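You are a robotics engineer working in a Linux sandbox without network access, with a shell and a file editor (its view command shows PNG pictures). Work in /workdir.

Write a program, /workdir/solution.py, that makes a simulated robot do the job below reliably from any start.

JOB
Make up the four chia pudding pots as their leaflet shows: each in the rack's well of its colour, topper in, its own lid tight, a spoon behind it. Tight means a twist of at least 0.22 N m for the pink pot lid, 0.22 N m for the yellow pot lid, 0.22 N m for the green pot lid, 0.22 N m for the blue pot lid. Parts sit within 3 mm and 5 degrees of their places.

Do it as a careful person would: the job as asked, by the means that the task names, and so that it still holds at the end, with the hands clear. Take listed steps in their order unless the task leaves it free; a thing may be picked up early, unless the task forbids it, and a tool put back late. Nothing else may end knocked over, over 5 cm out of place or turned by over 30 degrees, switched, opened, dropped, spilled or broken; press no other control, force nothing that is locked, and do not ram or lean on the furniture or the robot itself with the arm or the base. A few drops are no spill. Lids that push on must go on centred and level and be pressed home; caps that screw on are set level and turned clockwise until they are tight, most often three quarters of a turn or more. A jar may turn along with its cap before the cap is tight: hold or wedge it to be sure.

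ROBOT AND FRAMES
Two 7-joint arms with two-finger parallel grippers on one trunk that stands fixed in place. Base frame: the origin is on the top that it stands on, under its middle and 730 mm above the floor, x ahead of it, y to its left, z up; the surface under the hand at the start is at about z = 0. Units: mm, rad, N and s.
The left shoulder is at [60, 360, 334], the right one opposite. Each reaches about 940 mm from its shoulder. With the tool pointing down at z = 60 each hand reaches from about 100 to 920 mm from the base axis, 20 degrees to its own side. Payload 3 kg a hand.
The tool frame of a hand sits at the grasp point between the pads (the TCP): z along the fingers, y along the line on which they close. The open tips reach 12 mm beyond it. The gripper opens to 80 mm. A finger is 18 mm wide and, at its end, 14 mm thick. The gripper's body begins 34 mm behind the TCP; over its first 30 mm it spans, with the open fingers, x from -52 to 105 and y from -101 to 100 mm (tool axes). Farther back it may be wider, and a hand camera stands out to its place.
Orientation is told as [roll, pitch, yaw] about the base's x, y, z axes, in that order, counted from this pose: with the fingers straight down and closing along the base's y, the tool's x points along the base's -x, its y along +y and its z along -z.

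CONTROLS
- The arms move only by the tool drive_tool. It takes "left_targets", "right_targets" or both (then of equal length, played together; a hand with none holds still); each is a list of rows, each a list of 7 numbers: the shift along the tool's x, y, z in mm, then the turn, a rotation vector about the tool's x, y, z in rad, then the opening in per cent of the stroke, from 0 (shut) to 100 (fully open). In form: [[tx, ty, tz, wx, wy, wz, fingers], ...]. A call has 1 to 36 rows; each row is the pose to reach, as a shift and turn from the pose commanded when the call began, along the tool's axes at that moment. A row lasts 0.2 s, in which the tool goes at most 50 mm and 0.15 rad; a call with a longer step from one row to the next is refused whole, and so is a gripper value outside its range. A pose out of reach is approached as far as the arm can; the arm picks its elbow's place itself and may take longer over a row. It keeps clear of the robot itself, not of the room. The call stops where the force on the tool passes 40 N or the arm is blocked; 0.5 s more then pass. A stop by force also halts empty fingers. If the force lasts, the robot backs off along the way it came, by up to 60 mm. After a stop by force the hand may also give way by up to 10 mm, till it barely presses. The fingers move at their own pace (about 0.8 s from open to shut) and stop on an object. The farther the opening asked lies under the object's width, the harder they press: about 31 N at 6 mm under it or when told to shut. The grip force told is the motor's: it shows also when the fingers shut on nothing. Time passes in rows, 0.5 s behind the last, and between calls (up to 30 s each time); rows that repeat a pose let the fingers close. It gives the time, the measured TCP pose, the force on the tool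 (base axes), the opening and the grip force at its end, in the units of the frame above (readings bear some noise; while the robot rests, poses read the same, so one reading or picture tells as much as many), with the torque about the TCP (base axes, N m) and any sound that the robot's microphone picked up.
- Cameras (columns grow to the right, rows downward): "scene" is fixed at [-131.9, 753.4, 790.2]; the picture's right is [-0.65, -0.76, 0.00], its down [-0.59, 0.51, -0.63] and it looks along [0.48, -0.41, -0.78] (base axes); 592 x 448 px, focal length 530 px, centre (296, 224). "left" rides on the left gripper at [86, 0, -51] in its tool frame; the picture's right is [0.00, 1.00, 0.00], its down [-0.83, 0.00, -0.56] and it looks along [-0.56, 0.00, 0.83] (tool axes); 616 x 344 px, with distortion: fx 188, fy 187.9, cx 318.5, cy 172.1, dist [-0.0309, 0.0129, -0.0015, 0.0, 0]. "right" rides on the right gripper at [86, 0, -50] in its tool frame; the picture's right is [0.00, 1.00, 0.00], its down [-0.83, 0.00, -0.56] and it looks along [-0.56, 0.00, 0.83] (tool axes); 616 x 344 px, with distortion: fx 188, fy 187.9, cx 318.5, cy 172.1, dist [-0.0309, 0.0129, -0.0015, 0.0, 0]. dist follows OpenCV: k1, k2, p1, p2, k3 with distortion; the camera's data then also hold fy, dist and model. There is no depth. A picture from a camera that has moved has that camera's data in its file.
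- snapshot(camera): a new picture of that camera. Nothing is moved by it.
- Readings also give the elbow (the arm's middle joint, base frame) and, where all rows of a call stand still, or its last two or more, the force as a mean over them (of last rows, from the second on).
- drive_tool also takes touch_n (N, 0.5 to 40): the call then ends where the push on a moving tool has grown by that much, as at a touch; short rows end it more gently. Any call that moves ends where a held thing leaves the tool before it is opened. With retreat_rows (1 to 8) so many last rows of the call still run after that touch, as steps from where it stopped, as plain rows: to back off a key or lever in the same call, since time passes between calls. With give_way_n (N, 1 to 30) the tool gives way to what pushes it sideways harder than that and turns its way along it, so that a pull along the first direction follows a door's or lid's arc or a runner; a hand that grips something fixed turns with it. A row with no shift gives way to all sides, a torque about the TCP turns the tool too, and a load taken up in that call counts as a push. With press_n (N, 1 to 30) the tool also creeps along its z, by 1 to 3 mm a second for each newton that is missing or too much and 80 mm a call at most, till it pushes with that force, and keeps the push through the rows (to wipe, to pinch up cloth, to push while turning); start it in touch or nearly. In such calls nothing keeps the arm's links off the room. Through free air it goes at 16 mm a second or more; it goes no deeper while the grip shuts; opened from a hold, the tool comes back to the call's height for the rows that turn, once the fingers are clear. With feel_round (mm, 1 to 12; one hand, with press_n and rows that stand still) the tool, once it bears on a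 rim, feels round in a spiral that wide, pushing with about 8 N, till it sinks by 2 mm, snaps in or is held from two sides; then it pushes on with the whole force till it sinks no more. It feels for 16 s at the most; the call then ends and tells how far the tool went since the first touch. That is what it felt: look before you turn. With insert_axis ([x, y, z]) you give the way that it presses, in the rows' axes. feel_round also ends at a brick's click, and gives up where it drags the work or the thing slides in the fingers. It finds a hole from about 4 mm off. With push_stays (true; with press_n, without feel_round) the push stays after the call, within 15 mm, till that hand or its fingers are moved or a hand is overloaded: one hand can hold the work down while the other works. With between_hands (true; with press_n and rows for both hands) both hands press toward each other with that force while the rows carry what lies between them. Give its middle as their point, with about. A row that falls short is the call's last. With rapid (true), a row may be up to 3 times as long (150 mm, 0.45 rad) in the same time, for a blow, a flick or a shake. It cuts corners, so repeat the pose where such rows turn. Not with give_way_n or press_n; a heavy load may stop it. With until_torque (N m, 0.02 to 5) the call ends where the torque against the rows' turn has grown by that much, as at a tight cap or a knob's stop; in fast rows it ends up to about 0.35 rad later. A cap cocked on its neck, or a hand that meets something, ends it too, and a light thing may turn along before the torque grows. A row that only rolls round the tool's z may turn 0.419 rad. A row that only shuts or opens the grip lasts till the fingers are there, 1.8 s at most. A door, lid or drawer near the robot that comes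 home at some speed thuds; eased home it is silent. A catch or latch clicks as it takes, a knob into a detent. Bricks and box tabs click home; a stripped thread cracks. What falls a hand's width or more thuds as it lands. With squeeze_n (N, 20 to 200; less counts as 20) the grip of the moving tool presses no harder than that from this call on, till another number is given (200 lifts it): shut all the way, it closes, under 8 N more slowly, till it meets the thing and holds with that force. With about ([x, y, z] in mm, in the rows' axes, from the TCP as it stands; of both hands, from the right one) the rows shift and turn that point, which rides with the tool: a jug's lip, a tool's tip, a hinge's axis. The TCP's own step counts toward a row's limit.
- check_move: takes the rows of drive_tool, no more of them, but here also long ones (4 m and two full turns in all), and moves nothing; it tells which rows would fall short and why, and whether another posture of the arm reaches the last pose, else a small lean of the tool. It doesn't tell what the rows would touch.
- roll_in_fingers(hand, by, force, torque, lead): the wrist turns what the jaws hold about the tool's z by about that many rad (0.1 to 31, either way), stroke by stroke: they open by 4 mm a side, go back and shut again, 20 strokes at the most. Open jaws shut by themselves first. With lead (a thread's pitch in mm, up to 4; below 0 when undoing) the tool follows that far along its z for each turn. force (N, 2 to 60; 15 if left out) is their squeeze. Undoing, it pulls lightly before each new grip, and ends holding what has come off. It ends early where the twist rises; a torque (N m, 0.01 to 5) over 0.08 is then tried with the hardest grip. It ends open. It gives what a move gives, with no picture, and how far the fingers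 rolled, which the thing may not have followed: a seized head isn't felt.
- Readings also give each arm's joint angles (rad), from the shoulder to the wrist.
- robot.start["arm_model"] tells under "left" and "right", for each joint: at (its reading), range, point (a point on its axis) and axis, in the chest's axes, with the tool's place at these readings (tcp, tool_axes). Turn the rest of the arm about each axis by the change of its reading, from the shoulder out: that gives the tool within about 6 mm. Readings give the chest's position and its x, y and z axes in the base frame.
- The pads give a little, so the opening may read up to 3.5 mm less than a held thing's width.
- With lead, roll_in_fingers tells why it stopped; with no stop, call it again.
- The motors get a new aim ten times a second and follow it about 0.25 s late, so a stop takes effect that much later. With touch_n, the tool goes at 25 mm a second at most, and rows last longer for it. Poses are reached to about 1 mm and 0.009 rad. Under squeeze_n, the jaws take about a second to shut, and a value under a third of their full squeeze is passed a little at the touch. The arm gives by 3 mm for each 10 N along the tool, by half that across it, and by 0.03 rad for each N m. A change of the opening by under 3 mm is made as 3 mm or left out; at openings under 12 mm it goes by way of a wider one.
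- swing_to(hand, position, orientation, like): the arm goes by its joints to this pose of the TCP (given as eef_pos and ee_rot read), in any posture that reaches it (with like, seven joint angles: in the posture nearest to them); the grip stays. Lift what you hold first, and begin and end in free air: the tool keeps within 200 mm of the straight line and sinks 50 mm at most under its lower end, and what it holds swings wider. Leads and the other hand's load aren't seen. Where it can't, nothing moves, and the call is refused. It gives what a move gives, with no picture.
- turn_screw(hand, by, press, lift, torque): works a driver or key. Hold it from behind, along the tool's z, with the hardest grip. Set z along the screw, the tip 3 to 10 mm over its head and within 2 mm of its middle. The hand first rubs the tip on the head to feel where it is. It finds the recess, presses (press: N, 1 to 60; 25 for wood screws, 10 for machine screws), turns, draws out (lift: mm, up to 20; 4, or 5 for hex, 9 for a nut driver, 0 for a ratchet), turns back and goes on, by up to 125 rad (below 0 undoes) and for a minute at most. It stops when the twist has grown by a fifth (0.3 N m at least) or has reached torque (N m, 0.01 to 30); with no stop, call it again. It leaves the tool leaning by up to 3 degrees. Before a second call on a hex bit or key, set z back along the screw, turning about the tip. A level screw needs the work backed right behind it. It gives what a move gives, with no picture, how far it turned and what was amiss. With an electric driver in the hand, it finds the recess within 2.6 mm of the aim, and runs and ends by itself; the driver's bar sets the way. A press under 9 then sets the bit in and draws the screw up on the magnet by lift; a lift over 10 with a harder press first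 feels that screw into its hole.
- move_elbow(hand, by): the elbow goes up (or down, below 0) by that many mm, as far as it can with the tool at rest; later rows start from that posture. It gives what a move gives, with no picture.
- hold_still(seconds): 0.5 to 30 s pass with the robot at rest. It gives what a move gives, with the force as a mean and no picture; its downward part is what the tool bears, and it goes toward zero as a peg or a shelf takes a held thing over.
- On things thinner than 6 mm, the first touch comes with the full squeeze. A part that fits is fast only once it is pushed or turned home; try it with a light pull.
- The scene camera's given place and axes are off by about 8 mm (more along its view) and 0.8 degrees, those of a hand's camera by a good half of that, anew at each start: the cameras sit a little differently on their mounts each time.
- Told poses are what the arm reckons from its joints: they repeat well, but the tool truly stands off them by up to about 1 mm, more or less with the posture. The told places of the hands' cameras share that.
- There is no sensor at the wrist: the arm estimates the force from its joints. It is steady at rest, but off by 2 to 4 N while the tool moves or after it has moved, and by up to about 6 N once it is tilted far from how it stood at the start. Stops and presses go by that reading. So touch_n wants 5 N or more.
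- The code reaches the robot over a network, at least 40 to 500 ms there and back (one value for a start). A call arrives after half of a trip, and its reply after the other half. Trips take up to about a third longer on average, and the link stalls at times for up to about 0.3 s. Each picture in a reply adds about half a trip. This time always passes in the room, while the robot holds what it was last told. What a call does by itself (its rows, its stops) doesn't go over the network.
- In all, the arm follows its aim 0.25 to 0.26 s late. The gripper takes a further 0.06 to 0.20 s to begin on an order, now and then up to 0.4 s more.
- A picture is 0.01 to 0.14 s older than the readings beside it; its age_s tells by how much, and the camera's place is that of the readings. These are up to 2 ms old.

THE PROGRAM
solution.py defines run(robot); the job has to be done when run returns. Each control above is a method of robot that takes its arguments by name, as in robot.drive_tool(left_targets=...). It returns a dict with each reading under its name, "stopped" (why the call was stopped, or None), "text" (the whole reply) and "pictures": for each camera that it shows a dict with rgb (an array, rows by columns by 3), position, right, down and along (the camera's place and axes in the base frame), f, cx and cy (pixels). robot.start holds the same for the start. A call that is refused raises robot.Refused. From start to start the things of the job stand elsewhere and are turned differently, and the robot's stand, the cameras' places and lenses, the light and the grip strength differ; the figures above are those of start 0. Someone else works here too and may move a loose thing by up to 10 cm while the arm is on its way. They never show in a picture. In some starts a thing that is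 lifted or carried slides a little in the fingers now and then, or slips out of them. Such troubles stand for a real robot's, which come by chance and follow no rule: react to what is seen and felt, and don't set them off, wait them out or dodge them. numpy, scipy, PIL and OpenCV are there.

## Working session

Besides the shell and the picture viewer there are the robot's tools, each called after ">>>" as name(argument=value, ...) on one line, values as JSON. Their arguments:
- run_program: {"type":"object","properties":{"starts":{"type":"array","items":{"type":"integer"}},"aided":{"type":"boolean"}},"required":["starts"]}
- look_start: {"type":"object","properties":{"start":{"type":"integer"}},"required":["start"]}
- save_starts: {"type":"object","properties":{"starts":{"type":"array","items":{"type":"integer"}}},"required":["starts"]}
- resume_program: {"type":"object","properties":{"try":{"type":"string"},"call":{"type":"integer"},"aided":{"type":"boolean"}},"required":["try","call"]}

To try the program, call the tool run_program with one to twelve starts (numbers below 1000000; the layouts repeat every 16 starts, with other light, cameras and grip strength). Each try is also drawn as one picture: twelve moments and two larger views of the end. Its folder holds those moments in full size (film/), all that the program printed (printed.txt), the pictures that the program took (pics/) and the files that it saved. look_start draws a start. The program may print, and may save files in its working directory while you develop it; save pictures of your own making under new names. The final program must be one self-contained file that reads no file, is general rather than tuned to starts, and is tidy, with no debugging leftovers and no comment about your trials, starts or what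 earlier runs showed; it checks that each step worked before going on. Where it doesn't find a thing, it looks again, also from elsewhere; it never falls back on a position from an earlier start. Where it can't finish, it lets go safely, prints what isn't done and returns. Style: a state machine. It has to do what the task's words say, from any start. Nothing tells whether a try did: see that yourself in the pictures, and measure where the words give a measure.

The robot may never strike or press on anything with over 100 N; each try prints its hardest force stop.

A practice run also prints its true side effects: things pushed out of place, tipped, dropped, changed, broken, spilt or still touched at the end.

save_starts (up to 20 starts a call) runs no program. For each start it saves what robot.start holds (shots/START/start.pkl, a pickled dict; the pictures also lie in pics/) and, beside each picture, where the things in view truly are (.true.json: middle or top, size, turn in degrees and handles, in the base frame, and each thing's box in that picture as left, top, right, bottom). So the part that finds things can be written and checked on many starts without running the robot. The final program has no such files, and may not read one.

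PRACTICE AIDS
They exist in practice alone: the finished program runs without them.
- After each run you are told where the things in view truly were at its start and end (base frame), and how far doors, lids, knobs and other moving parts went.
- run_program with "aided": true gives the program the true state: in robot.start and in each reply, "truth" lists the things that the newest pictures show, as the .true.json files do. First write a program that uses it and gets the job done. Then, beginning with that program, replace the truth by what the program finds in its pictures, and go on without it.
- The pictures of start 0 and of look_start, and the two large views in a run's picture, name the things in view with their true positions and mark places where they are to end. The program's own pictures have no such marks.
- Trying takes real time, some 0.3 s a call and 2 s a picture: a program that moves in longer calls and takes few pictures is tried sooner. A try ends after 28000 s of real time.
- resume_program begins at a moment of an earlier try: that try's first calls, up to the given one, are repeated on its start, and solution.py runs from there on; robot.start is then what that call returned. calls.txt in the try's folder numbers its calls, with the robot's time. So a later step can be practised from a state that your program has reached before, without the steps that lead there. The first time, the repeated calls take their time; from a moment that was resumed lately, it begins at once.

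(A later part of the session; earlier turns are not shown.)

```bash
cd /workdir; cat src/e_room.py
```

```text
# ---------------------------------------------------------------------------------------------
# The room, and poses of the hand in it
# ---------------------------------------------------------------------------------------------

VOXEL, VOXEL_ORIGIN, VOXEL_COUNTS = 10.0, vec(-100, -700, 5), (95, 160, 40)
CLUTTER_TOP, OVERHANGS_FROM = 310.0, 650.0
YAWS = np.radians(np.arange(0, 360, 10))
LEANS = np.radians([0, 8, 16, 24, 32, 40, 48])
HEIGHTS = (130, 160, 190, 220, 250, 295, 340)
LANES = (None, 400, 330, 480)
LIFT, HOVER, ABOVE = 30.0, 65.0, 45.0
FULL_POT_TOP, EASY = 100.0, 25.0
SPOON_LEAN, SPOON_GRIP = rad(36), 57.5


def box_points(*spans):
    """Points on the faces of a box, given by its spans along x, y and z."""
    ticks = [np.linspace(low, high, math.ceil((high - low) / 13) + 1) for low, high in spans]
    grid = np.stack(np.meshgrid(*ticks, indexing="ij"), -1)
    on_face = np.ones(grid.shape[:3], bool)
    on_face[1:-1, 1:-1, 1:-1] = False
    return grid[on_face]


HAND_BODY = np.vstack([box_points((-20, 20), (-101, 101), (-108, -35)), box_points((-26, 26), (-60, 60), (-108, -64)),
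                       box_points((-52, -30), (-17, 17), (-82, -46)), box_points((20, 75), (-12, 12), (-100, -72)),
                       box_points((75, 113), (-15, 15), (-83, -50)),
                       *(46 * spokes(16) + z * UP for z in range(-240, -114, 25))])
FINGER = np.array([(x, y, z) for x in (-10, 0, 10) for joint in FINGER_PARTS for y, z in joint + ((22, -14),)])


def hand_points(opening):
    finger = FINGER + (0, opening / 2, 0)
    return np.vstack([HAND_BODY, finger, finger * (1, -1, 1)])


def tip_drop(lean):
    """How far the lowest corner of a fingertip lies under the TCP."""
    return 12 * math.cos(lean) + 9 * abs(math.sin(lean))


@dataclass
class Seat:
    """Where a part's foot is to rest, how high over that it is brought, and what it is put onto."""
    place: np.ndarray
    rise: float
    near: list


class Room:
    """What stands on the table: the robot's own bases, the things of the job, and other clutter."""

    def __init__(self, arms):
        self.rack, self.comb, self.parts, self.barred = Rack(), Comb(), [], []
        self.kit = [*(Lid(f"{colour} lid", colour) for colour in COLOURS),
                    *(Pot(f"{colour} pot", colour) for colour in COLOURS),
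                    *(Topper(f"{TOPPING[colour]} topper", TOPPING[colour]) for colour in COLOURS)]
        self.bases = [Block(np.zeros(3), 1000, 60)]
        for arm in arms:
            self.bases += [Block(at_height(arm.shoulder, 0), top, radius) for top, radius in ((155, 86), (400, 60))]
        self.clutter = VOXEL_ORIGIN[2] + VOXEL * np.indices(VOXEL_COUNTS)[2] - CLUTTER_TOP

    def blocks(self, ignore=()):
        shapes = (shape for shape in (self.rack, self.comb, *self.parts) if shape not in ignore)
        return self.bases + [block for shape in shapes for block in shape.blocks()]

    def seat_for(self, part, colour):
        near = [] if isinstance(part, Spoon) else self.rack.contents[colour]
        return Seat(self.rack.point(self.rack.seat(part, colour)), part.entry - part.seat + ABOVE, near)

    def later(self, gone):
        """The room as it will be with four pots in the rack and some kinds of parts off the table."""
        room = copy.copy(self)
        room.bases = self.bases + [Block(self.rack.point(self.rack.well(c)), FULL_POT_TOP, LID_RADIUS) for c in COLOURS]
        room.parts = [part for part in self.parts if not isinstance(part, gone)]
        return room

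    def bare_spots(self, arms):
        """Places on the table, among the things of the job and so well on it, the roomiest first."""
        known = np.array([shape.place[:2] for shape in (self.rack, self.comb, *self.parts)])
        spots = np.array(list(product(*(np.arange(low, high, 30) for low, high in zip(known.min(0), known.max(0))), [1])))
        spots = spots[Delaunay(known).find_simplex(spots[:, :2]) >= 0]
        room = [block.distance(spots) for block in self.blocks()] + [self.from_clutter(spots)]
        room += [np.linalg.norm((spots - arm.shoulder)[:, :2], axis=1) - 200 for arm in arms]
        room = np.min(room, axis=0)
        return [at_height(spots[k], 0) for k in np.argsort(-room) if room[k] > LID_RADIUS + 15]

    def carve(self, pictures):
        """Take as clutter the room that no picture sees through to the bare table.

        Over a bare spot all is taken to be free, except by the wall, from which things may jut out.
        """
        voxels = VOXEL_ORIGIN + VOXEL * np.moveaxis(np.indices(VOXEL_COUNTS), 0, -1)
        low = voxels[:, :, :int(CLUTTER_TOP / VOXEL)]
        free = np.zeros(low.shape[:3], bool)
        for picture in pictures:
            for part in self.parts:
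                picture.hide(part.point(part.body()))
            table = cv2.erode(picture.shade("brown") * picture.clear, np.ones((3, 3)))
            free |= look_up(table, picture.project(low)) > 0.5
        taken = np.zeros(VOXEL_COUNTS, bool)
        taken[:, :, :low.shape[2]] = np.logical_and.accumulate(~free, axis=2) | (~free & (low[..., 0] > OVERHANGS_FROM))
        for block in self.blocks():
            taken[block.distance(voxels[:, :, 0]) < 25] = False
        outside, inside = ndimage.distance_transform_edt(~taken), ndimage.distance_transform_edt(taken)
        self.clutter = VOXEL * np.where(taken, 0.5 - inside, outside - 0.5)

    def from_clutter(self, points):
        cells = np.moveaxis((points - VOXEL_ORIGIN) / VOXEL, -1, 0)
        return ndimage.map_coordinates(self.clutter, cells, order=1, mode="nearest")

    def clearance(self, points, ignore=()):
        """The least distance from some points to what is known to stand about."""
        points = points.reshape(-1, 3)
        middle = points.mean(0)
        extent = np.linalg.norm(points - middle, axis=1).max()
        near = [block for block in self.blocks(ignore) if block.distance(middle) < extent + 30]
        return min([30.0, points[:, 2].min() + 8] + [block.distance(points).min() for block in near])

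    def cost(self, arm, places, axes, opening, ignore=(), least_margin=2):
        """How awkward it is for a hand to pass through some places in one orientation."""
        margin = min(arm.margin(place, axes) for place in places)
        if margin < least_margin:
            return math.inf
        cloud = np.array(places)[:, None] + hand_points(opening) @ axes.T
        free = self.clearance(cloud, ignore)
        if free < 1.5:
            return math.inf
        crowding = np.maximum(18 - self.from_clutter(cloud), 0)
        return (0.2 * max(0.0, 30 - margin) + 0.25 * max(0.0, 14 - free) ** 2
                + 0.5 * crowding.max() + 2 * math.sqrt(crowding.sum() / 12) + 0.3 * arm.intrusion(places[0], axes))

    def route(self, arm, start, point, yaw, lean, load, lane):
        """The least height at which a hand and its load pass over all in their way, and the poses.

        Where the route begins or ends close to clutter, it only has to draw away from it.
        """
        body = hand_points(arm.opening)[::2]
        if load is not None:
            body = np.vstack([body, load.points()])
        things = [block for block in self.blocks([load and load.part]) if block.top < HEIGHTS[-1]]
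        ends = np.array([place + body @ axes.T for place, axes in (start, (point, attitude(yaw, lean)))])
        room_at_ends = self.from_clutter(ends) - 2

        def passes(place, axes):
            cloud = place + body @ axes.T
            wanted = (room_at_ends + 0.2 * np.linalg.norm((cloud - ends)[..., :2], axis=-1)).min(0)
            return ((self.from_clutter(cloud) > np.minimum(wanted, 12)).all()
                    and all(block.distance(cloud).min() > 20 for block in things))

        for height in HEIGHTS:
            up, across, down = arm.arc(start, point, yaw, lean, height, lane)
            if all(passes(*pose) for pose in across):
                break
        return height, up + across + down

    def way_to(self, arm, point, yaw, lean, load=None, before=(), after=()):
        """A route that the arm can follow between some poses before and after it, or None. Loads go low."""
        routes = (self.route(arm, before[-1] if before else arm.pose, point, yaw, lean, load, lane) for lane in LANES)
        if load is not None:
            routes = sorted(routes, key=lambda route: route[0])
        return next((way for _, way in routes if arm.can_follow(before, way, after)), None)


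@dataclass
class Load:
    """A part in a hand, and its pose in the tool's axes."""
    part: Part
    place: np.ndarray
    axes: np.ndarray

    @classmethod
    def of(cls, part, tool_place, tool_axes):
        return cls(part, tool_axes.T @ (part.place - tool_place), tool_axes.T @ part.axes)

    @property
    def lean(self):
        """The hand's lean at which the part is upright."""
        return math.atan2(self.axes[0, 2], -self.axes[2, 2])

    def points(self):
        return self.place + self.part.body() @ self.axes.T

    def tool_pose(self, foot, yaw):
        axes = attitude(yaw, self.lean)
        return foot - axes @ self.place, axes


@dataclass
class Grip:
    """A way to take a part."""
    cost: float
    arm: Arm
    part: Part
    yaw: float
    lean: float

    @property
    def axes(self):
        return attitude(self.yaw, self.lean)

    @property
    def opening(self):
        return min(self.part.width + 19, FULL_OPENING)

    def places(self):
        """The TCP's places on the way in: where it hovers, over the part, and round it."""
        if isinstance(self.part, Spoon):
            point = self.part.point(SPOON_GRIP * UP) + 1.2 * UP
        else:
            point = self.part.place + (self.part.tips + tip_drop(self.lean)) * UP
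        return [point + LIFT * UP - HOVER * self.axes[:, 2], point + LIFT * UP, point]

    def load(self):
        return Load.of(self.part, self.places()[-1], self.axes)

    def lookout(self):
        """Where the hand waits to look: a leaning camera sees a pot's band only from the side."""
        aside = 90 if isinstance(self.part, Pot) and self.lean > 0 else 0
        return self.places()[0] + aside * self.axes[:, 1]

    def likeness(self, point, axes):
        """From 0 to 1, how nearly the hand takes up the room that it does in another pose."""
        apart = 1 - np.abs((self.axes * axes).sum(0)[1:])
        return math.exp(-6 * apart.sum() - (norm(self.places()[-1] - point) / 40) ** 2)


def seat_yaws(room, arm, load, seat):
    """The costs of the yaws at which a load can be lowered to a seat, least first."""
    options = []
    for yaw in YAWS:
        point, axes = load.tool_pose(seat.place, yaw)
        places = [point + up * UP for up in (0, 20, seat.rise)]
        cost = room.cost(arm, places, axes, load.part.width + 12, [load.part, *seat.near])
        options.append((cost + abs(arm.swivel(point, yaw)), yaw))
    return sorted(option for option in options if option[0] < math.inf)


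def takes_for(room, arm, part, lean):
    """The grips at one lean by which a hand can take a part, best first."""
    yaws, ignore = YAWS, [part]
    if isinstance(part, Spoon):
        yaws, ignore = [math.atan2(part.axes[1, 2], part.axes[0, 2])], [part, room.comb]
    grips = [Grip(20 * lean + abs(arm.swivel(part.place, yaw)), arm, part, yaw, lean) for yaw in yaws]
    for grip in grips:
        grip.cost += room.cost(arm, [grip.lookout(), *grip.places()], grip.axes, grip.opening, ignore)
        grip.cost += 40 * sum(grip.likeness(*pose) for pose in room.barred)
    return sorted((grip for grip in grips if grip.cost < math.inf), key=lambda grip: grip.cost)


def grips_for(room, arms, part, seat):
    """The grips by which a part can be taken and then put on a seat, best first."""
    grips = []
    for lean, arm in product([SPOON_LEAN] if isinstance(part, Spoon) else LEANS, arms):
        if len(grips) > 3 and 20 * lean > grips[3].cost:
            break
        takes = takes_for(room, arm, part, lean)[:12:3]
        seats = takes and seat_yaws(room, arm, takes[0].load(), seat)
        grips += [replace(grip, cost=grip.cost + seats[0][0]) for grip in takes if seats]
        grips.sort(key=lambda grip: grip.cost)
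    return grips


def effort(room, arms, part):
    """The cost of the best grip for a part, counting all easy grips alike."""
    least = math.inf
    for lean, arm in product(LEANS, arms):
        if least > EASY:
            least = min([least] + [grip.cost for grip in takes_for(room, arm, part, lean)])
    return max(least, EASY)


def better_spot(room, arms, part):
    """A seat on the table for a topper or a lid that would be hemmed in when its turn comes, or None."""
    later = room.later((Pot, Topper) if isinstance(part, Topper) else Part)
    then, moved = effort(later, arms, part), copy.copy(part)
    if then > EASY and then > effort(room, arms, part) + 4:
        for spot in room.later(()).bare_spots(arms)[:24:2]:
            moved.place, seat = spot, Seat(spot, LIFT, [])
            if effort(later, arms, moved) <= EASY and grips_for(room, arms, part, seat):
                return seat
    return None


@dataclass
class Sweep:
    """The yaws, from first to last, through which a hand can turn about a point's vertical."""
    cost: float
    arm: Arm
    lean: float
    first: float
    last: float

    @property
    def span(self):
        return abs(self.first - self.last)

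    def point(self, tips):
        return tips + tip_drop(self.lean) * UP

    def poses(self, tips):
        return [(self.point(tips), attitude(yaw, self.lean)) for yaw in np.linspace(self.first, self.last, 9)]


def sweeps_for(room, arms, tips, opening, ignore, leans):
    """The free clockwise sweeps of fingers whose tips are at a place, and parts of those."""
    sweeps = []
    for lean, arm in ((lean, arm) for lean in leans for arm in arms):
        yaws = arm.bearing(tips) + arm.outward * np.arange(*ROLL_RANGE, rad(5))
        places = [tips + (tip_drop(lean) + up) * UP for up in (0, 20, ABOVE)]
        costs = np.array([room.cost(arm, places, attitude(yaw, lean), opening, ignore, 6) for yaw in yaws])
        for run in ndimage.find_objects(ndimage.label(costs < 45)[0]):
            low, high = yaws[run].min(), yaws[run].max()
            sweeps += [Sweep(costs[run].mean(), arm, lean, high - (high - low) * early, low + (high - low) * late)
                       for early, late in ((0, 0), (0.15, 0.15), (0.5, 0), (0, 0.5), (0.35, 0.35))]
    return [sweep for sweep in sweeps if sweep.span > rad(25)]
```

```bash
cd /workdir; sed -n 1,330p src/f_job.py
```

```text
# ---------------------------------------------------------------------------------------------
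# Looking about
# ---------------------------------------------------------------------------------------------

LOOKING_DOWN = rad(34)
SURVEY_VIEWS = (("right", 390, -130), ("right", 390, 130), ("left", 390, 520), ("left", 390, 260))
SPARE_VIEWS = (("left", 500, 390), ("left", 330, 680), ("right", 500, 0), ("right", 450, -330))
SURVEY_SHIFTS = ((0, 0), (30, 70), (0, -60))
VIEW_YAWS, VIEW_LEANS = np.radians([-140, -40, 0, 40, 140, 180]), np.radians([-32, -16, 0, 16])
TABLE_MIDDLE, TABLE_HALF = vec(330, 170), vec(320, 620)
FOUND, STILL_THERE = 0.42, 0.4


class Crew:
    """The two arms in the room: one works while the other is parked, and both look for things."""

    def __init__(self, robot):
        self.arms = {side: Arm(robot, side) for side in ("right", "left")}
        self.room = Room(self.arms.values())
        self.parked = set()
        self.worker = self.load = None

    def travel(self, arm, point, yaw, lean):
        way = self.room.way_to(arm, point, yaw, lean, self.load)
        if way is None and self.load is None:
            arm.swing_home()
            way = self.room.way_to(arm, point, yaw, lean)
        if way is None:
            raise Trouble(f"the {arm.side} arm finds no way")
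        arm.travel(way)

    def park(self, arm):
        if arm not in self.parked:
            self.travel(arm, arm.home, arm.bearing(arm.home), 0)
            self.parked.add(arm)

    def make_way_for(self, arm):
        for other in self.arms.values():
            if other is not arm:
                self.park(other)
        self.parked.discard(arm)
        self.worker = arm

    def go(self, arm, point, yaw, lean):
        self.make_way_for(arm)
        self.travel(arm, point, yaw, lean)

    def view_from(self, side, x, y):
        arm = self.arms[side]
        self.go(arm, vec(x, y, 340), 0, LOOKING_DOWN)
        return arm.camera.snap()

    def views_of(self, place):
        """Two slanting pictures of a place in the rack, from different sides."""
        options, yaws, pictures = [], [], []
        for arm, yaw, lean in product(self.arms.values(), self.room.rack.yaw + VIEW_YAWS, VIEW_LEANS):
            axes = attitude(yaw, lean)
            point = at_height(place - 180 * heading(yaw), 260) - axes @ arm.camera.seat[0]
            cost = self.room.cost(arm, [point], axes, FULL_OPENING, least_margin=8)
            options.append((cost + 10 * abs(lean) + 20 * (arm in self.parked), arm, point, yaw, lean))
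        for cost, arm, point, yaw, lean in sorted(options, key=lambda option: option[0]):
            if len(pictures) < 2 and cost < math.inf and all(abs(wrap(yaw - taken)) > 1 for taken in yaws):
                self.make_way_for(arm)
                arm.opening = FULL_OPENING
                way = self.room.way_to(arm, point, yaw, lean)
                if way:
                    arm.travel(way)
                    yaws.append(yaw)
                    pictures.append(arm.camera.snap())
        if not pictures:
            raise Trouble("no hand can look at the rack")
        return pictures

    def calibrate(self, arm, pictures):
        """Learn a camera's error and colour cast from the rack, seen from three sides."""
        rack, camera = self.room.rack, arm.camera
        for swivel in np.radians([-90, 0, 90]) - arm.outward * rad(25):
            options = []
            for along, lean in ((along, rad(lean)) for along in range(-130, 131, 20) for lean in (10, 20, 30)):
                point = rack.point(vec(20, along, 180))
                yaw = arm.bearing(point) + swivel
                axes = attitude(yaw, lean)
                merit = min(arm.margin(point, axes), 25) - 0.1 * abs(along) - 6 * lean - 0.2 * arm.intrusion(point, axes)
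                options.append((merit, tuple(point), yaw, lean))
            _, point, yaw, lean = max(options)
            self.go(arm, vec(*point), yaw, lean)
            pictures.append(camera.snap())
        own = [picture for picture in pictures if picture.camera is camera]
        fit = fit_shape(rack.outline, own, rack.place, rack.axes, rack.spread, (10, 8, 6, 4, 3, 2, 2), calibrate=True)
        if not fit.holds(0.5):
            raise Trouble(f"the {arm.side} camera does not show the rack where it was found")
        camera.error = fit.camera_error
        rack.take(fit)
        rail = rack.point(np.array([(HOLE_X, y + dy, RAIL_TOP) for y in (-86, 0, 86) for dy in range(-25, 26, 2)]))
        camera.cast += np.median(np.vstack([picture.sample(picture.chroma(), rail) for picture in own]), 0)
        for picture in own:
            picture.renew()

    def find(self, shape, pictures, centre=TABLE_MIDDLE, half_size=TABLE_HALF, least=FOUND):
        """Look for a thing that stands on the table, and take its pose. Tells whether it was found."""
        others = self.room.blocks([shape]) if isinstance(shape, Part) else []
        fits = []
        for place, axes in search(shape, pictures, centre, half_size, count=10 if others else 2):
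            if all(block.distance(place + UP) > shape.radius - 8 for block in others if block.top > 1):
                fits.append(fit_shape(shape.outline, pictures, place, axes, shape.spread, (6, 4, 2.5, 2)))
        fits = [fit for fit in fits if fit.holds(least, 40) and shape.matches(pictures, fit.place)]
        if fits:
            shape.take(max(fits, key=lambda fit: fit.support * fit.count ** 0.25))
        return bool(fits)

    def confirm(self, shape, pictures):
        """Refine a thing's pose. Tells whether it still is about where it was."""
        fit = fit_shape(shape.outline, pictures, shape.place, shape.axes, shape.spread, (8, 5, 3, 2))
        there = fit.holds(STILL_THERE) and shape.matches(pictures, fit.place)
        if there:
            shape.take(fit)
        return there

    def find_rack(self, pictures, spare):
        rack = self.room.rack
        while not any(self.find(rack, [picture], least=0.4) for picture in pictures[::-1]):
            if not spare:
                raise Trouble("the rack is nowhere to be seen")
            pictures.append(self.view_from(*spare.pop(0)))
        for side in ("left", "right"):
            if not self.arms[side].camera.error.any():
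                self.calibrate(self.arms[side], pictures)
        self.confirm(rack, pictures)

    def survey(self, shift):
        """Find the rack and all that is not in it yet, from further places if need be."""
        room = self.room
        first, spare = ([(side, x + shift[0], y + shift[1]) for side, x, y in views] for views in (SURVEY_VIEWS, SPARE_VIEWS))
        pictures = [self.view_from(*view) for view in first]
        room.parts = room.rack.inside()
        room.carve(pictures)
        self.find_rack(pictures, spare)
        wanted = [room.comb] + [part for part in room.kit if part not in room.parts]
        while True:
            for shape in list(wanted):
                if self.find(shape, pictures):
                    wanted.remove(shape)
                    room.parts += [shape] if isinstance(shape, Part) else shape.spoons
            room.carve(pictures)
            if not wanted or not spare:
                return
            pictures += [self.view_from(*spare.pop(0)) for _ in spare[:2]]
            room.carve(pictures)


# ---------------------------------------------------------------------------------------------
# The job
# ---------------------------------------------------------------------------------------------

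class State(Enum):
    SURVEY = auto()
    LAY_ASIDE = auto()
    CHOOSE = auto()
    FETCH = auto()
    INSERT = auto()
    TIGHTEN = auto()
    TURN = auto()
    CHECK = auto()
    RELEASE = auto()
    SET_DOWN = auto()
    INSPECT = auto()
    FINISH = auto()
    END = auto()


@dataclass
class Step:
    """One thing to do for the pot of one colour. Stages are taken in the leaflet's order."""
    stage: int
    state: State
    shape: type
    colour: str
    text: str
    done: bool = False
    tries: int = 0


RECIPE = ((0, State.FETCH, Pot, "{} pot in its well"), (1, State.FETCH, Topper, "topper in the {} pot"),
          (2, State.FETCH, Lid, "{} lid on"), (2, State.TIGHTEN, Lid, "{} lid tight"),
          (3, State.FETCH, Spoon, "spoon behind the {} pot"), (3, State.TURN, Spoon, "spoon facing the {} pot"))
AFTER_TROUBLE = {State.SURVEY: State.SURVEY, State.CHECK: State.SURVEY, State.RELEASE: State.SET_DOWN,
                 State.SET_DOWN: State.FINISH, State.INSPECT: State.CHOOSE, State.FINISH: State.END}
MOST_TRIES, MOST_SURVEYS, MOST_INSPECTIONS, MOST_MOVES = 5, 15, 3, 2
LIGHT_PUSH, MEDIUM_PUSH, _, FIRM_PUSH = PUSH_STEPS = (10.0, 18.0, 24.0, 29.0)
TIGHT_TWIST, THREAD_TURN, THREAD_DEPTH = 0.26, rad(450), 5.0
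RUN_DOWN, LONGEST_STROKE, FIRM_STROKE = rad(470), rad(240), rad(45)
LID_OPENING, BOWL_OPENING, BOWL_TIPS, BOWL_THICKNESS = 70.0, 22.0, 95.5, 5.0
MOST_PECKS, PECK_AREA = 14, 1.3


class Job(Crew):
    def __init__(self, robot):
        super().__init__(robot)
        self.refused = robot.Refused
        self.steps = [Step(stage, state, shape, colour, text.format(colour))
                      for colour in COLOURS for stage, state, shape, text in RECIPE]
        self.step = self.grip = self.carried = None
        self.surveys = self.inspections = 0

    def run(self):
        states = {State.SURVEY: self.look_round, State.LAY_ASIDE: self.lay_aside, State.CHOOSE: self.choose,
                  State.FETCH: self.fetch, State.INSERT: self.insert, State.TIGHTEN: self.tighten,
                  State.TURN: self.turn, State.CHECK: self.check, State.RELEASE: self.release,
                  State.SET_DOWN: self.set_down, State.INSPECT: self.inspect, State.FINISH: self.finish}
        state = State.SURVEY
        while state is not State.END:
            try:
                state = states[state]()
            except (Trouble, self.refused) as trouble:
                print(f"{self.step.text if self.step else 'Looking round'}: {trouble}")
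                state = AFTER_TROUBLE.get(state, State.RELEASE)

    def look_round(self):
        self.surveys += 1
        if self.surveys > MOST_SURVEYS:
            return State.FINISH
        self.survey(SURVEY_SHIFTS[(self.surveys - 1) % len(SURVEY_SHIFTS)])
        return State.LAY_ASIDE

    def upcoming(self):
        """The next open step of each pot; a pot whose step has been given up is left as it is."""
        steps = [next((s for s in self.steps if s.colour == colour and not s.done), None) for colour in COLOURS]
        return [step for step in steps if step and step.tries < MOST_TRIES]

    def choose(self):
        if not self.upcoming():
            return State.INSPECT if self.inspections < MOST_INSPECTIONS else State.FINISH
        self.step = min(self.upcoming(), key=lambda step: (step.stage, step.tries, step.state is State.FETCH))
        self.step.tries += 1
        self.grip = self.carried = None
        return self.step.state

    # -- Taking a part ------------------------------------------------------------------------

    def loose_parts(self):
        return [part for part in self.room.parts if part not in self.room.rack.inside()]

    def way_to_seat(self, arm, load, seat, before=()):
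        """The yaw at which a hand can lower a load to a seat and the route there, or None."""
        for _, yaw in seat_yaws(self.room, arm, load, seat)[:12:2]:
            over, _ = load.tool_pose(seat.place + seat.rise * UP, yaw)
            down_and_up = [load.tool_pose(seat.place + up * UP, yaw) for up in (-4, ABOVE, 2 * ABOVE)]
            way = self.room.way_to(arm, over, yaw, load.lean, load, before, down_and_up)
            if way:
                return yaw, way
        return None

    def carry_to(self, seat):
        """Bring the load over a seat. Gives the hand's yaw there."""
        found = self.way_to_seat(self.grip.arm, self.load, seat)
        if not found:
            raise Trouble(f"the hand cannot bring the {self.load.part.name} to its place")
        self.grip.arm.travel(found[1])
        self.check_load()
        return found[0]

    def approach(self, parts, seat):
        """Bring a hand to where it can take one of some parts and carry it to a seat."""
        grips = [grip for part in parts for grip in grips_for(self.room, self.arms.values(), part, seat)]
        for grip in sorted(grips, key=lambda g: g.cost + 2 * (g.arm in self.parked))[:16]:
            arm, poses = grip.arm, [(place, grip.axes) for place in grip.places()]
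            self.make_way_for(arm)
            arm.opening = FULL_OPENING
            way = self.room.way_to(arm, grip.lookout(), grip.yaw, grip.lean, after=poses)
            if way:
                self.grip = grip
                arm.travel(way)
                if self.way_to_seat(arm, grip.load(), seat, poses + poses[::-1]):
                    return grip
        raise Trouble(f"no hand can take the {parts[0].name}")

    def pick_up(self, grip):
        arm, part = grip.arm, grip.part
        picture = arm.camera.snap()
        if not self.confirm(self.room.comb if isinstance(part, Spoon) else part, [picture]):
            raise Trouble(f"the {part.name} is not where it was")
        if isinstance(part, Spoon):
            if not self.confirm(part, [picture]):
                self.room.comb.spoons.remove(part)
                raise Trouble("the spoon is not in its slot")
            grip.yaw = math.atan2(part.axes[1, 2], part.axes[0, 2])
        hover, over, around = grip.places()
        arm.opening = grip.opening
        arm.move_to(hover, grip.axes)
        if arm.is_barred(over, grip.axes, 9) or arm.is_barred(around, grip.axes):
            raise Trouble(f"the fingers met something beside the {part.name}")
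        arm.close_on(part.width, part.name)
        self.load, self.carried = Load.of(part, arm.place, arm.axes), part
        arm.move([(over, grip.axes), (hover, grip.axes)])
        self.check_load()

    def fetch(self):
        step = self.step
        parts = [part for part in self.loose_parts() if isinstance(part, step.shape)
                 and part.kind in (step.colour, TOPPING[step.colour], "spoon")]
        if not parts:
            raise Trouble("the part has not been found")
        self.pick_up(self.approach(parts, self.room.seat_for(parts[0], step.colour)))
        return State.INSERT

    def lay_aside(self):
        """Move a part to a bare spot, if the pots in the rack would be in the way of the hand that takes it."""
        self.step = self.grip = self.carried = None
        parts = [part for part in self.loose_parts() if isinstance(part, (Topper, Lid)) and part.moves < MOST_MOVES]
        for part in sorted(parts, key=lambda p: p.moves):
            seat = better_spot(self.room, self.arms.values(), part)
            if seat:
                part.moves += 1
                self.pick_up(self.approach([part], seat))
                yaw = self.carry_to(seat)
                self.grip.arm.is_barred(*self.load.tool_pose(seat.place - UP, yaw))
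                self.let_go()
                part.place = seat.place
                return State.LAY_ASIDE
        return State.CHOOSE

    def holding(self):
        return self.load is not None and abs(self.grip.arm.width - self.load.part.width) < 4

    def check_load(self):
        if not self.holding():
            raise Trouble(f"the {self.load.part.name} has left the fingers")

    # -- Putting it in place ------------------------------------------------------------------
```

```bash
cd /workdir; sed -n 331,640p src/f_job.py; cat exp/trace.py
```

```text
    def measure_load(self, picture):
        """See how the part lies in the fingers by now."""
        load = self.load
        place, axes = picture.tool_place + picture.tool_axes @ load.place, picture.tool_axes @ load.axes
        yaw, _ = yaw_and_lean(picture.tool_axes)
        fits = [fit_shape(load.part.outline, [picture], place - sunk * UP, axes, load.part.play, (8, 5, 3, 2), yaw)
                for sunk in (0, 5, 10, 15)]
        fit = max(fits, key=lambda f: f.support - 0.02 * norm(f.place - place))
        if fit.holds(0.3):
            load.place = picture.tool_axes.T @ (fit.place - picture.tool_place)
            load.axes = picture.tool_axes.T @ fit.axes
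        picture.hide(picture.tool_place + load.points() @ picture.tool_axes.T)

    def measure_seat(self, picture, seat):
        """Where a point of the rack is, by the edges round it; None if the rack is not there."""
        rack = self.room.rack
        whole = fit_shape(rack.outline, [picture], rack.place, rack.axes, vec(4, 4, 1, 0, 0, 0.01), (8, 5, 3, 2))
        if whole.sought < 20:
            return rack.point(seat)
        if whole.count < whole.sought / 4 + 7:
            return None
        rack.take(whole)
        near = fit_shape(rack.outline_round(seat, 100), [picture], whole.place, whole.axes, vec(1, 1, 1, 0, 0, 0), (2, 2))
        return near.place + near.axes @ seat

    def aim(self):
        """Bring the load over its seat and look. Gives the seat's place and the hand's yaw."""
        arm, load, rack, colour = self.grip.arm, self.load, self.room.rack, self.step.colour
        seat = rack.seat(load.part, colour)
        for _ in range(4):
            yaw, lean = self.carry_to(self.room.seat_for(load.part, colour)), load.lean
            picture = arm.camera.snap()
            self.measure_load(picture)
            foot = self.measure_seat(picture, seat)
            if foot is None:
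                if not self.find(rack, [picture], rack.place, vec(120, 120), 0.25):
                    raise Trouble("the rack is not where it was")
            elif norm((load.tool_pose(foot, yaw)[0] - arm.place)[:2]) < 8 and abs(load.lean - lean) < rad(4):
                return foot, yaw
        raise Trouble(f"the {load.part.name} does not keep still in the fingers")

    def short_of(self, foot):
        arm = self.grip.arm
        return (arm.place + arm.axes @ self.load.place - foot)[2]

    def lower_round_part(self, foot, yaw):
        arm, part = self.grip.arm, self.load.part
        point, axes = self.load.tool_pose(foot, yaw)
        arm.settle_at(point + (part.entry - part.seat + 6) * UP, axes)
        if not arm.feel_to(point - 4 * UP, axes):
            arm.feel_to(point - 12 * UP, axes)
        for _ in range(3):
            self.check_load()
            if self.short_of(foot) < part.tolerance:
                return True
            arm.stay(2, feel_round=3, **arm.pressing(LIGHT_PUSH))
            arm.ease_off()
        return self.short_of(foot) < part.tolerance

    def lower_spoon(self, foot, yaw):
        """Peck for the hole, each time where it most likely is after the misses so far."""
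        arm, load, depth = self.grip.arm, self.load, Spoon.entry - Spoon.seat
        offsets = np.array(list(product(np.arange(-6, 6.1, 0.3), np.arange(-4.5, 4.6, 0.3), [0])))
        places, chance = foot + offsets @ rot_z(yaw).T, np.exp(-0.5 * (offsets ** 2) @ vec(0.25, 0.45, 0))
        for _ in range(MOST_PECKS):
            point, axes = load.tool_pose(places[chance.argmax()], yaw)
            arm.settle_at(point + (depth + 4) * UP, axes)
            if arm.feel_to(point, axes, 5) and self.short_of(foot) < depth - 3:
                arm.feel_to(at_height(arm.place, point[2]), arm.axes, 9)
            self.check_load()
            if self.short_of(foot) < Spoon.tolerance:
                return True
            missed = arm.place + arm.axes @ load.place
            chance *= 1 - 0.8 * np.exp(-((places - missed)[:, :2] ** 2).sum(1) / PECK_AREA)
            arm.move_to(arm.place + 4 * UP)
        return False

    def insert(self):
        arm, part = self.grip.arm, self.load.part
        lower = self.lower_spoon if isinstance(part, Spoon) else self.lower_round_part
        for _ in range(3):
            if lower(*self.aim()):
                break
            arm.move_to(arm.place + ABOVE * UP)
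        else:
            raise Trouble(f"the {part.name} does not go in")
        self.put_in_rack(part, arm.axes @ self.load.axes)
        self.let_go()
        if not self.seen_in_place([arm.camera.snap()], part):
            return State.CHECK
        self.step.done = True
        return State.CHOOSE

    def put_in_rack(self, part, axes):
        rack = self.room.rack
        part.place, part.axes = rack.point(rack.seat(part, self.step.colour)), np.eye(3)
        if isinstance(part, Spoon):
            part.stand(at_height(part.place, Pot.seat), axes)
            if part in self.room.comb.spoons:
                self.room.comb.spoons.remove(part)
        rack.contents[self.step.colour].append(part)

    def let_go(self):
        arm, part = self.grip.arm, self.load.part
        self.load = None
        arm.set_opening(part.width + (27 if isinstance(part, Spoon) else 12))
        away = arm.place - 45 * arm.axes[:, 2] if isinstance(part, Spoon) else arm.place + 20 * UP
        arm.move([(away, arm.axes), (away + 35 * UP, arm.axes)])

    def look_at(self, pictures, part):
        """How a part in the rack sits, or None if it is not there."""
        fits = [fit_shape(part.outline, pictures, part.place + up * UP, part.axes, part.leeway, (8, 5, 3, 2))
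                for up in part.rests]
        fit = max(fits, key=lambda f: f.support - 0.005 * norm(f.place - part.place))
        return fit if fit.holds(0.3) and part.matches(pictures, fit.place) else None

    def seen_in_place(self, pictures, part):
        fit = self.look_at(pictures, part)
        return fit is not None and norm(fit.place - part.place) < 5 and fit.tilt < rad(5)

    # -- Turning a part in its place ------------------------------------------------------------

    def hover_for(self, sweeps, tips, opening):
        """Bring a hand over some fingertips' place, for the first of some sweeps that it can make."""
        for sweep in sweeps[:20]:
            arm, turning = sweep.arm, sweep.poses(tips)
            self.make_way_for(arm)
            arm.opening = opening
            way = self.room.way_to(arm, sweep.point(tips) + ABOVE * UP, sweep.first, sweep.lean,
                                   after=turning + sweep.poses(tips + 2 * ABOVE * UP)[-1:])
            if way:
                arm.travel(way)
                return sweep
        raise Trouble("no hand can turn it")

    def come_down(self, sweep, tips, part):
        arm, (point, axes) = sweep.arm, sweep.poses(tips)[0]
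        arm.settle_at(point + 28 * UP, axes)
        if arm.is_barred(point, axes):
            raise Trouble(f"the fingers met something beside the {part.name}")

    def screw(self, sweep, lid, angle, push, **options):
        """One stroke: grip a lid, push on it, turn it and let go. Gives the reason of an early stop."""
        arm = sweep.arm
        behind = (sweep.first - yaw_and_lean(arm.axes)[0] + 0.2) % math.tau - 0.2
        if behind > 0.05:
            arm.move(replace(sweep, first=sweep.first - behind, last=sweep.first).poses(lid.place + Lid.tips * UP))
        arm.close_on(Lid.width, lid.name)
        for part_push in (value for value in PUSH_STEPS if value <= push):
            arm.stay(3, **arm.pressing(part_push))
        stopped = arm.spin(-angle, **arm.pressing(push), **options)
        lid.place[2] = max(lid.place[2] - THREAD_DEPTH * angle / THREAD_TURN, Lid.seat - THREAD_DEPTH)
        arm.ease_off()
        arm.set_opening(LID_OPENING)
        return stopped

    def tighten(self):
        """Run a lid down its thread, then twist it under a firm push, which keeps the pot from turning along."""
        room, inside = self.room, self.room.rack.contents[self.step.colour]
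        lid = inside[-1]
        sweeps = sweeps_for(room, self.arms.values(), lid.place + (Lid.tips - 2) * UP, LID_OPENING, inside, LEANS[:5])
        sweeps.sort(key=lambda s: 0.1 * s.cost + 4 * s.lean + 0.5 * (s.arm in self.parked) - min(s.span, math.pi))
        sweep = self.hover_for(sweeps, lid.place + Lid.tips * UP, LID_OPENING)
        arm = sweep.arm
        fit = self.look_at([arm.camera.snap()], lid)
        if fit is None:
            raise Trouble(f"the {lid.name} is not on its pot")
        lid.place = at_height(fit.place, lid.place[2])
        self.come_down(sweep, lid.place + Lid.tips * UP, lid)
        strokes = math.ceil(RUN_DOWN / min(sweep.span, LONGEST_STROKE))
        for _ in range(strokes):
            self.screw(sweep, lid, RUN_DOWN / strokes, LIGHT_PUSH if self.step.tries == 1 else MEDIUM_PUSH)
        short = min(sweep.span, FIRM_STROKE)
        snug = any(not self.screw(sweep, lid, short, FIRM_PUSH) for _ in range(3))
        stops = (self.screw(sweep, lid, short, FIRM_PUSH, until_torque=TIGHT_TWIST) for _ in range(4))
        tight = snug and any("the torque" in str(stop) for stop in stops)
        arm.move_to(arm.place + ABOVE * UP)
        fit = self.look_at([arm.camera.snap()], lid)
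        if not tight or fit is None or fit.place[2] > Lid.seat - THREAD_DEPTH / 2:
            raise Trouble(f"the {lid.name} has not come down tight")
        self.step.done = True
        return State.CHOOSE

    def turn(self):
        """Take a standing spoon by the faces of its bowl, push it home and turn its hollow toward the pot."""
        room, rack, colour = self.room, self.room.rack, self.step.colour
        spoon = rack.contents[colour][-1]
        for _ in range(3):
            tips, turns = spoon.point(BOWL_TIPS * UP), []
            for free in sweeps_for(room, self.arms.values(), tips, BOWL_OPENING, rack.contents[colour], [0.0]):
                firsts = spoon.yaw + math.pi * (np.arange(-4, 4) + 0.5)
                for first in firsts[(firsts <= free.first) & (firsts >= free.last)]:
                    for wanted in (rack.yaw - spoon.yaw) % math.tau - vec(0, math.tau):
                        last = np.clip(first + wanted, free.last, free.first)
                        cost = 0.1 * free.cost + 10 * abs(first + wanted - last) + abs(wanted) + (free.arm in self.parked)
                        turns.append(replace(free, cost=cost, first=first, last=last))
            sweep = self.hover_for(sorted(turns, key=lambda s: s.cost), tips, BOWL_OPENING)
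            arm = sweep.arm
            hole = self.measure_seat(arm.camera.snap(), rack.hole(colour))
            if hole is None:
                raise Trouble("the rack is not where it was")
            self.come_down(sweep, spoon.point(BOWL_TIPS * UP), spoon)
            arm.close_on(BOWL_THICKNESS, spoon.name)
            turning = sweep.poses(at_height(hole, Pot.seat + BOWL_TIPS))
            if arm.place[2] > turning[0][0][2] + 3:
                arm.move_to(at_height(hole, arm.place[2]))
                arm.feel_to(*turning[0])
            arm.move([(at_height(point, arm.place[2]), axes) for point, axes in turning])
            spoon.stand(rack.point(at_height(rack.hole(colour), Pot.seat)), rot_z(sweep.last - sweep.first) @ spoon.axes)
            arm.set_opening(BOWL_OPENING)
            arm.move_to(arm.place + ABOVE * UP)
            if abs(wrap(rack.yaw - spoon.yaw)) < rad(2):
                self.step.done = True
                return State.CHOOSE
        raise Trouble("the spoon could not be turned far enough")

    # -- Checking, making good, and the end -----------------------------------------------------

    def step_for(self, colour, shape, state):
        return next(s for s in self.steps if (s.colour, s.shape, s.state) == (colour, shape, state))

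    def audit(self, colour):
        """Look at the uppermost part in a well and at its spoon, and open the steps that do not hold."""
        rack = self.room.rack
        inside = rack.contents[colour]
        pictures = self.views_of(rack.point((rack.well(colour) + rack.hole(colour)) / 2))
        self.confirm(rack, pictures)
        for part in inside[-2 if len(inside) == 4 else -1:]:
            fit, steps = self.look_at(pictures, part), [s for s in self.steps if (s.colour, s.shape) == (colour, type(part))]
            if fit is None or (not isinstance(part, Spoon) and not self.seen_in_place(pictures, part)):
                inside.remove(part)
                for step in steps:
                    step.done = False
                continue
            steps[0].done = True
            if isinstance(part, Lid) and fit.place[2] > Lid.seat - THREAD_DEPTH / 2:
                steps[1].done = False
            if isinstance(part, Spoon) and (fit.place[2] > Pot.seat + 4 or fit.tilt > rad(5)):
                part.take(fit)
                steps[1].done = False

    def check(self):
        """See whether the step's part is in its place after all, or no longer is."""
        step, rack = self.step, self.room.rack
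        if step is None:
            return State.SURVEY
        if self.carried is not None and self.carried not in rack.inside():
            self.put_in_rack(self.carried, self.worker.axes)
        if any(isinstance(part, step.shape) for part in rack.contents[step.colour]):
            self.audit(step.colour)
        return State.CHOOSE if self.step_for(step.colour, step.shape, State.FETCH).done else State.SURVEY

    def inspect(self):
        """Look at all four pots once more."""
        self.inspections += 1
        before = len(self.room.rack.inside())
        for colour in sorted(COLOURS, key=lambda c: norm(self.room.rack.point(self.room.rack.well(c)) - self.worker.place)):
            if self.room.rack.contents[colour]:
                self.audit(colour)
        if not self.upcoming():
            return State.FINISH
        return State.SURVEY if len(self.room.rack.inside()) < before else State.CHOOSE

    def put_back(self):
        """Take the load back to where it came from."""
        grip, load = self.grip, self.load
        hover, over, around = grip.places()
        lean = grip.lean if isinstance(load.part, Spoon) else load.lean
        self.travel(grip.arm, hover, grip.yaw, lean)
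        grip.arm.move_to(over)
        grip.arm.feel_to(around - 5 * UP, attitude(grip.yaw, lean))
        self.let_go()
        self.carried = None

    def release(self):
        """Get the working hand empty and clear."""
        arm = self.worker
        arm.ease_off()
        if self.holding():
            self.put_back()
        else:
            if self.grip and not self.carried:
                self.room.barred.append((self.grip.places()[-1], self.grip.axes))
            self.load = None
            arm.set_opening(min(arm.width + 12, FULL_OPENING) if arm.opening == 0 else arm.opening)
            arm.move_to(arm.within_reach(arm.place + ABOVE * UP, arm.axes))
        return State.CHECK

    def set_down(self):
        """Lower a load that cannot be taken back onto what is under it."""
        if self.holding():
            self.worker.feel_to(at_height(self.worker.place, 0), self.worker.axes)
            self.let_go()
        self.load = None
        return State.SURVEY

    def finish(self):
        left = [step.text for step in self.steps if not step.done]
        print("Not done: " + "; ".join(left) if left else "All four pots are made up.")
        side = self.worker.side if self.worker else "left"
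        self.view_from(*min((view for view in SURVEY_VIEWS if view[0] == side),
                            key=lambda view: abs(view[2] - self.room.rack.place[1])))
        return State.END


def run(robot):
    Job(robot).run()

# ---- development only ----
import pickle, time, traceback
np.set_printoptions(precision=1, suppress=True)
SAVED=[]; LOG=open('log.txt','w'); NCALL=[0]; JOB=[None]
def log(*a): print(*a,file=LOG,flush=True)
class Spy:
    def __init__(s,r): s.r=r; s.start=r.start; s.Refused=r.Refused
    def __getattr__(s,n):
        def f(**k):
            NCALL[0]+=1
            out=getattr(s.r,n)(**k)
            if n=='snapshot':
                a=JOB[0].arms[k['camera']]
                SAVED.append(dict(tag=str(JOB[0].step.text if JOB[0].step else 'survey'),side=a.side,pic=out['pictures'][a.side],place=a.place,axes=a.axes,width=a.width,truth=out.get('truth'),error=a.camera.error.copy(),cast=a.camera.cast.copy(),call=NCALL[0]))
                log('#%d pic %d'%(NCALL[0],len(SAVED)-1))
            elif n=='check_move':
                if 'short' in out['text']: log('#%d check'%NCALL[0],out['text'][:250])
            elif n in('move_elbow','swing_to'):
                log('#%d %s t%.0f'%(NCALL[0],n,out['clock']),out[k['hand']+'_joint angles'],out[k['hand']+'_elbow'],out['stopped'])
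            else:
                side='left' if 'left_targets' in k or k.get('hand')=='left' else 'right'; rows=k.get(side+'_targets',[])
                g=lambda x:np.array(out[side+'_'+x],float); ax=Rotation.from_euler('xyz',g('ee_rot')).as_matrix()@FINGERS_DOWN
                o=''.join(' %s=%s'%(x,k[x]) for x in k if 'targets' not in x and x!='insert_axis')
                log('#%d %s%d t%.0f'%(NCALL[0],side[0],len(rows),out['clock']),g('eef_pos'),np.degrees(yaw_and_lean(ax)),'F',g('ft_force'),'Mz %.2f w%.1f'%(g('moment')[2],g('grip_width'))+o,*(['STOP',out['stopped'][:200]] if out['stopped'] else []),*(['SOUND',out[x]] for x in out if 'sound' in x or 'heard' in x))
                if 'feel_round' in k: log('    ',[ (x,out[x]) for x in out if 'feel' in x or 'felt' in x])
            return out
        return f
_pr=print
def print(*a,**k):
    _pr(*a,**k)
    if 'file' not in k: log('!!',*a)
_fit=fit_shape; FITS=[]
def fit_shape(outline,pictures,place,axes,*a,**k):
    f=_fit(outline,pictures,place,axes,*a,**k)
    n=getattr(getattr(outline,'__self__',None),'name','near')
    if len(pictures)<=2 or f.support>.35: log('   fit',n,f.place,'d',f.place-place,'tilt %.1f sup %.2f n %d'%(math.degrees(f.tilt),f.support,f.count))
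    if len(pictures)==1: FITS.append((len(SAVED)-1,n,f.place,f.axes,f.support))
    return f
def _wrap(cls,name,show=None):
    old=getattr(cls,name)
    def new(self,*a,**k):
        if not show: log('==',name,self.step.text if self.step else '')
        r=old(self,*a,**k)
        if show: log('  ',name,show(self,r))
        return r
    setattr(cls,name,new)
for n in ('look_round','lay_aside','fetch','insert','tighten','turn','check','release','set_down','inspect','finish'): _wrap(Job,n)
_wrap(Job,'approach',lambda s,g:'%s %s cost %.0f yaw %.0f lean %.0f'%(g.arm.side,g.part.place,g.cost,math.degrees(g.yaw),math.degrees(g.lean)))
_wrap(Job,'measure_load',lambda s,r:'%s lean %.1f'%(s.load.place,math.degrees(s.load.lean)))
_wrap(Job,'hover_for',lambda s,w:'%s lean %.0f %.0f -> %.0f'%(w.arm.side,*np.degrees([w.lean,w.first,w.last])))
_wrap(Job,'look_at',lambda s,f:'None' if f is None else '%s tilt %.1f sup %.2f'%(f.place,math.degrees(f.tilt),f.support))
_wrap(Job,'short_of',lambda s,r:'%.1f'%r)
_wrap(Job,'aim',lambda s,r:'%s'%r[0])
import io,zlib,base64,enum
STATES={}
class Pk(pickle.Pickler):
    def persistent_id(s,o):
        if isinstance(o,Spy): return 'ROBOT'
        if isinstance(o,State): return 'State.'+o.name
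        if isinstance(o,type) and globals().get(o.__name__) is o and o.__module__==Job.__module__: return o.__name__
        if o is JOB[0].refused: return 'REFUSED'
    def reducer_override(s,o):
        if type(o).__module__==Job.__module__ and not isinstance(o,(type,State)): return object.__new__,(type(o),),o.__dict__
        return NotImplemented
def freeze(job):
    for a in job.arms.values(): a.readings={k:v for k,v in a.readings.items() if k not in('pictures','truth','text')}
    c=job.room.clutter; job.room.clutter=np.clip(c,-100,100).round().astype(np.int8)
    b=io.BytesIO(); Pk(b).dump(job); job.room.clutter=c; STATES[NCALL[0]]=base64.b85encode(zlib.compress(b.getvalue())).decode()
_choose=Job.choose
def _ch(self):
    freeze(self); log('STATE',NCALL[0]); return _choose(self)
Job.choose=_ch
def regrid(c):
    if c.shape!=VOXEL_COUNTS: c=np.concatenate([c[:,:1].repeat(10,1),c],1)
    return c.astype(float)
def thaw(blob,spy):
    class Un(pickle.Unpickler):
        def persistent_load(s,i): return spy if i=='ROBOT' else spy.Refused if i=='REFUSED' else eval(i)
    job=Un(io.BytesIO(zlib.decompress(base64.b85decode(blob)))).load(); job.room.clutter=regrid(job.room.clutter)
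    lr=Job.look_round
    def once(self): Job.look_round=lr; return State.CHOOSE
    Job.look_round=once
    return job
def run(robot):
    if 'BLOB' in globals(): NCALL[0]=BLOBCALL; JOB[0]=job=thaw(BLOB,Spy(robot))
    else: JOB[0]=job=Job(Spy(robot))
    try: (globals().get('experiment') or Job.run)(job)
    except Exception: log(traceback.format_exc()); print(traceback.format_exc()[-600:])
    finally:
        pickle.dump(STATES,open('states.pkl','wb')); pickle.dump(SAVED,open('saved.pkl','wb')); pickle.dump(FITS,open('fits.pkl','wb'))
        pickle.dump(dict(rack=(job.room.rack.place,job.room.rack.axes),clutter=job.room.clutter.astype(np.float16),cams={s:(a.camera.error,a.camera.cast) for s,a in job.arms.items()}),open('world.pkl','wb'))
```

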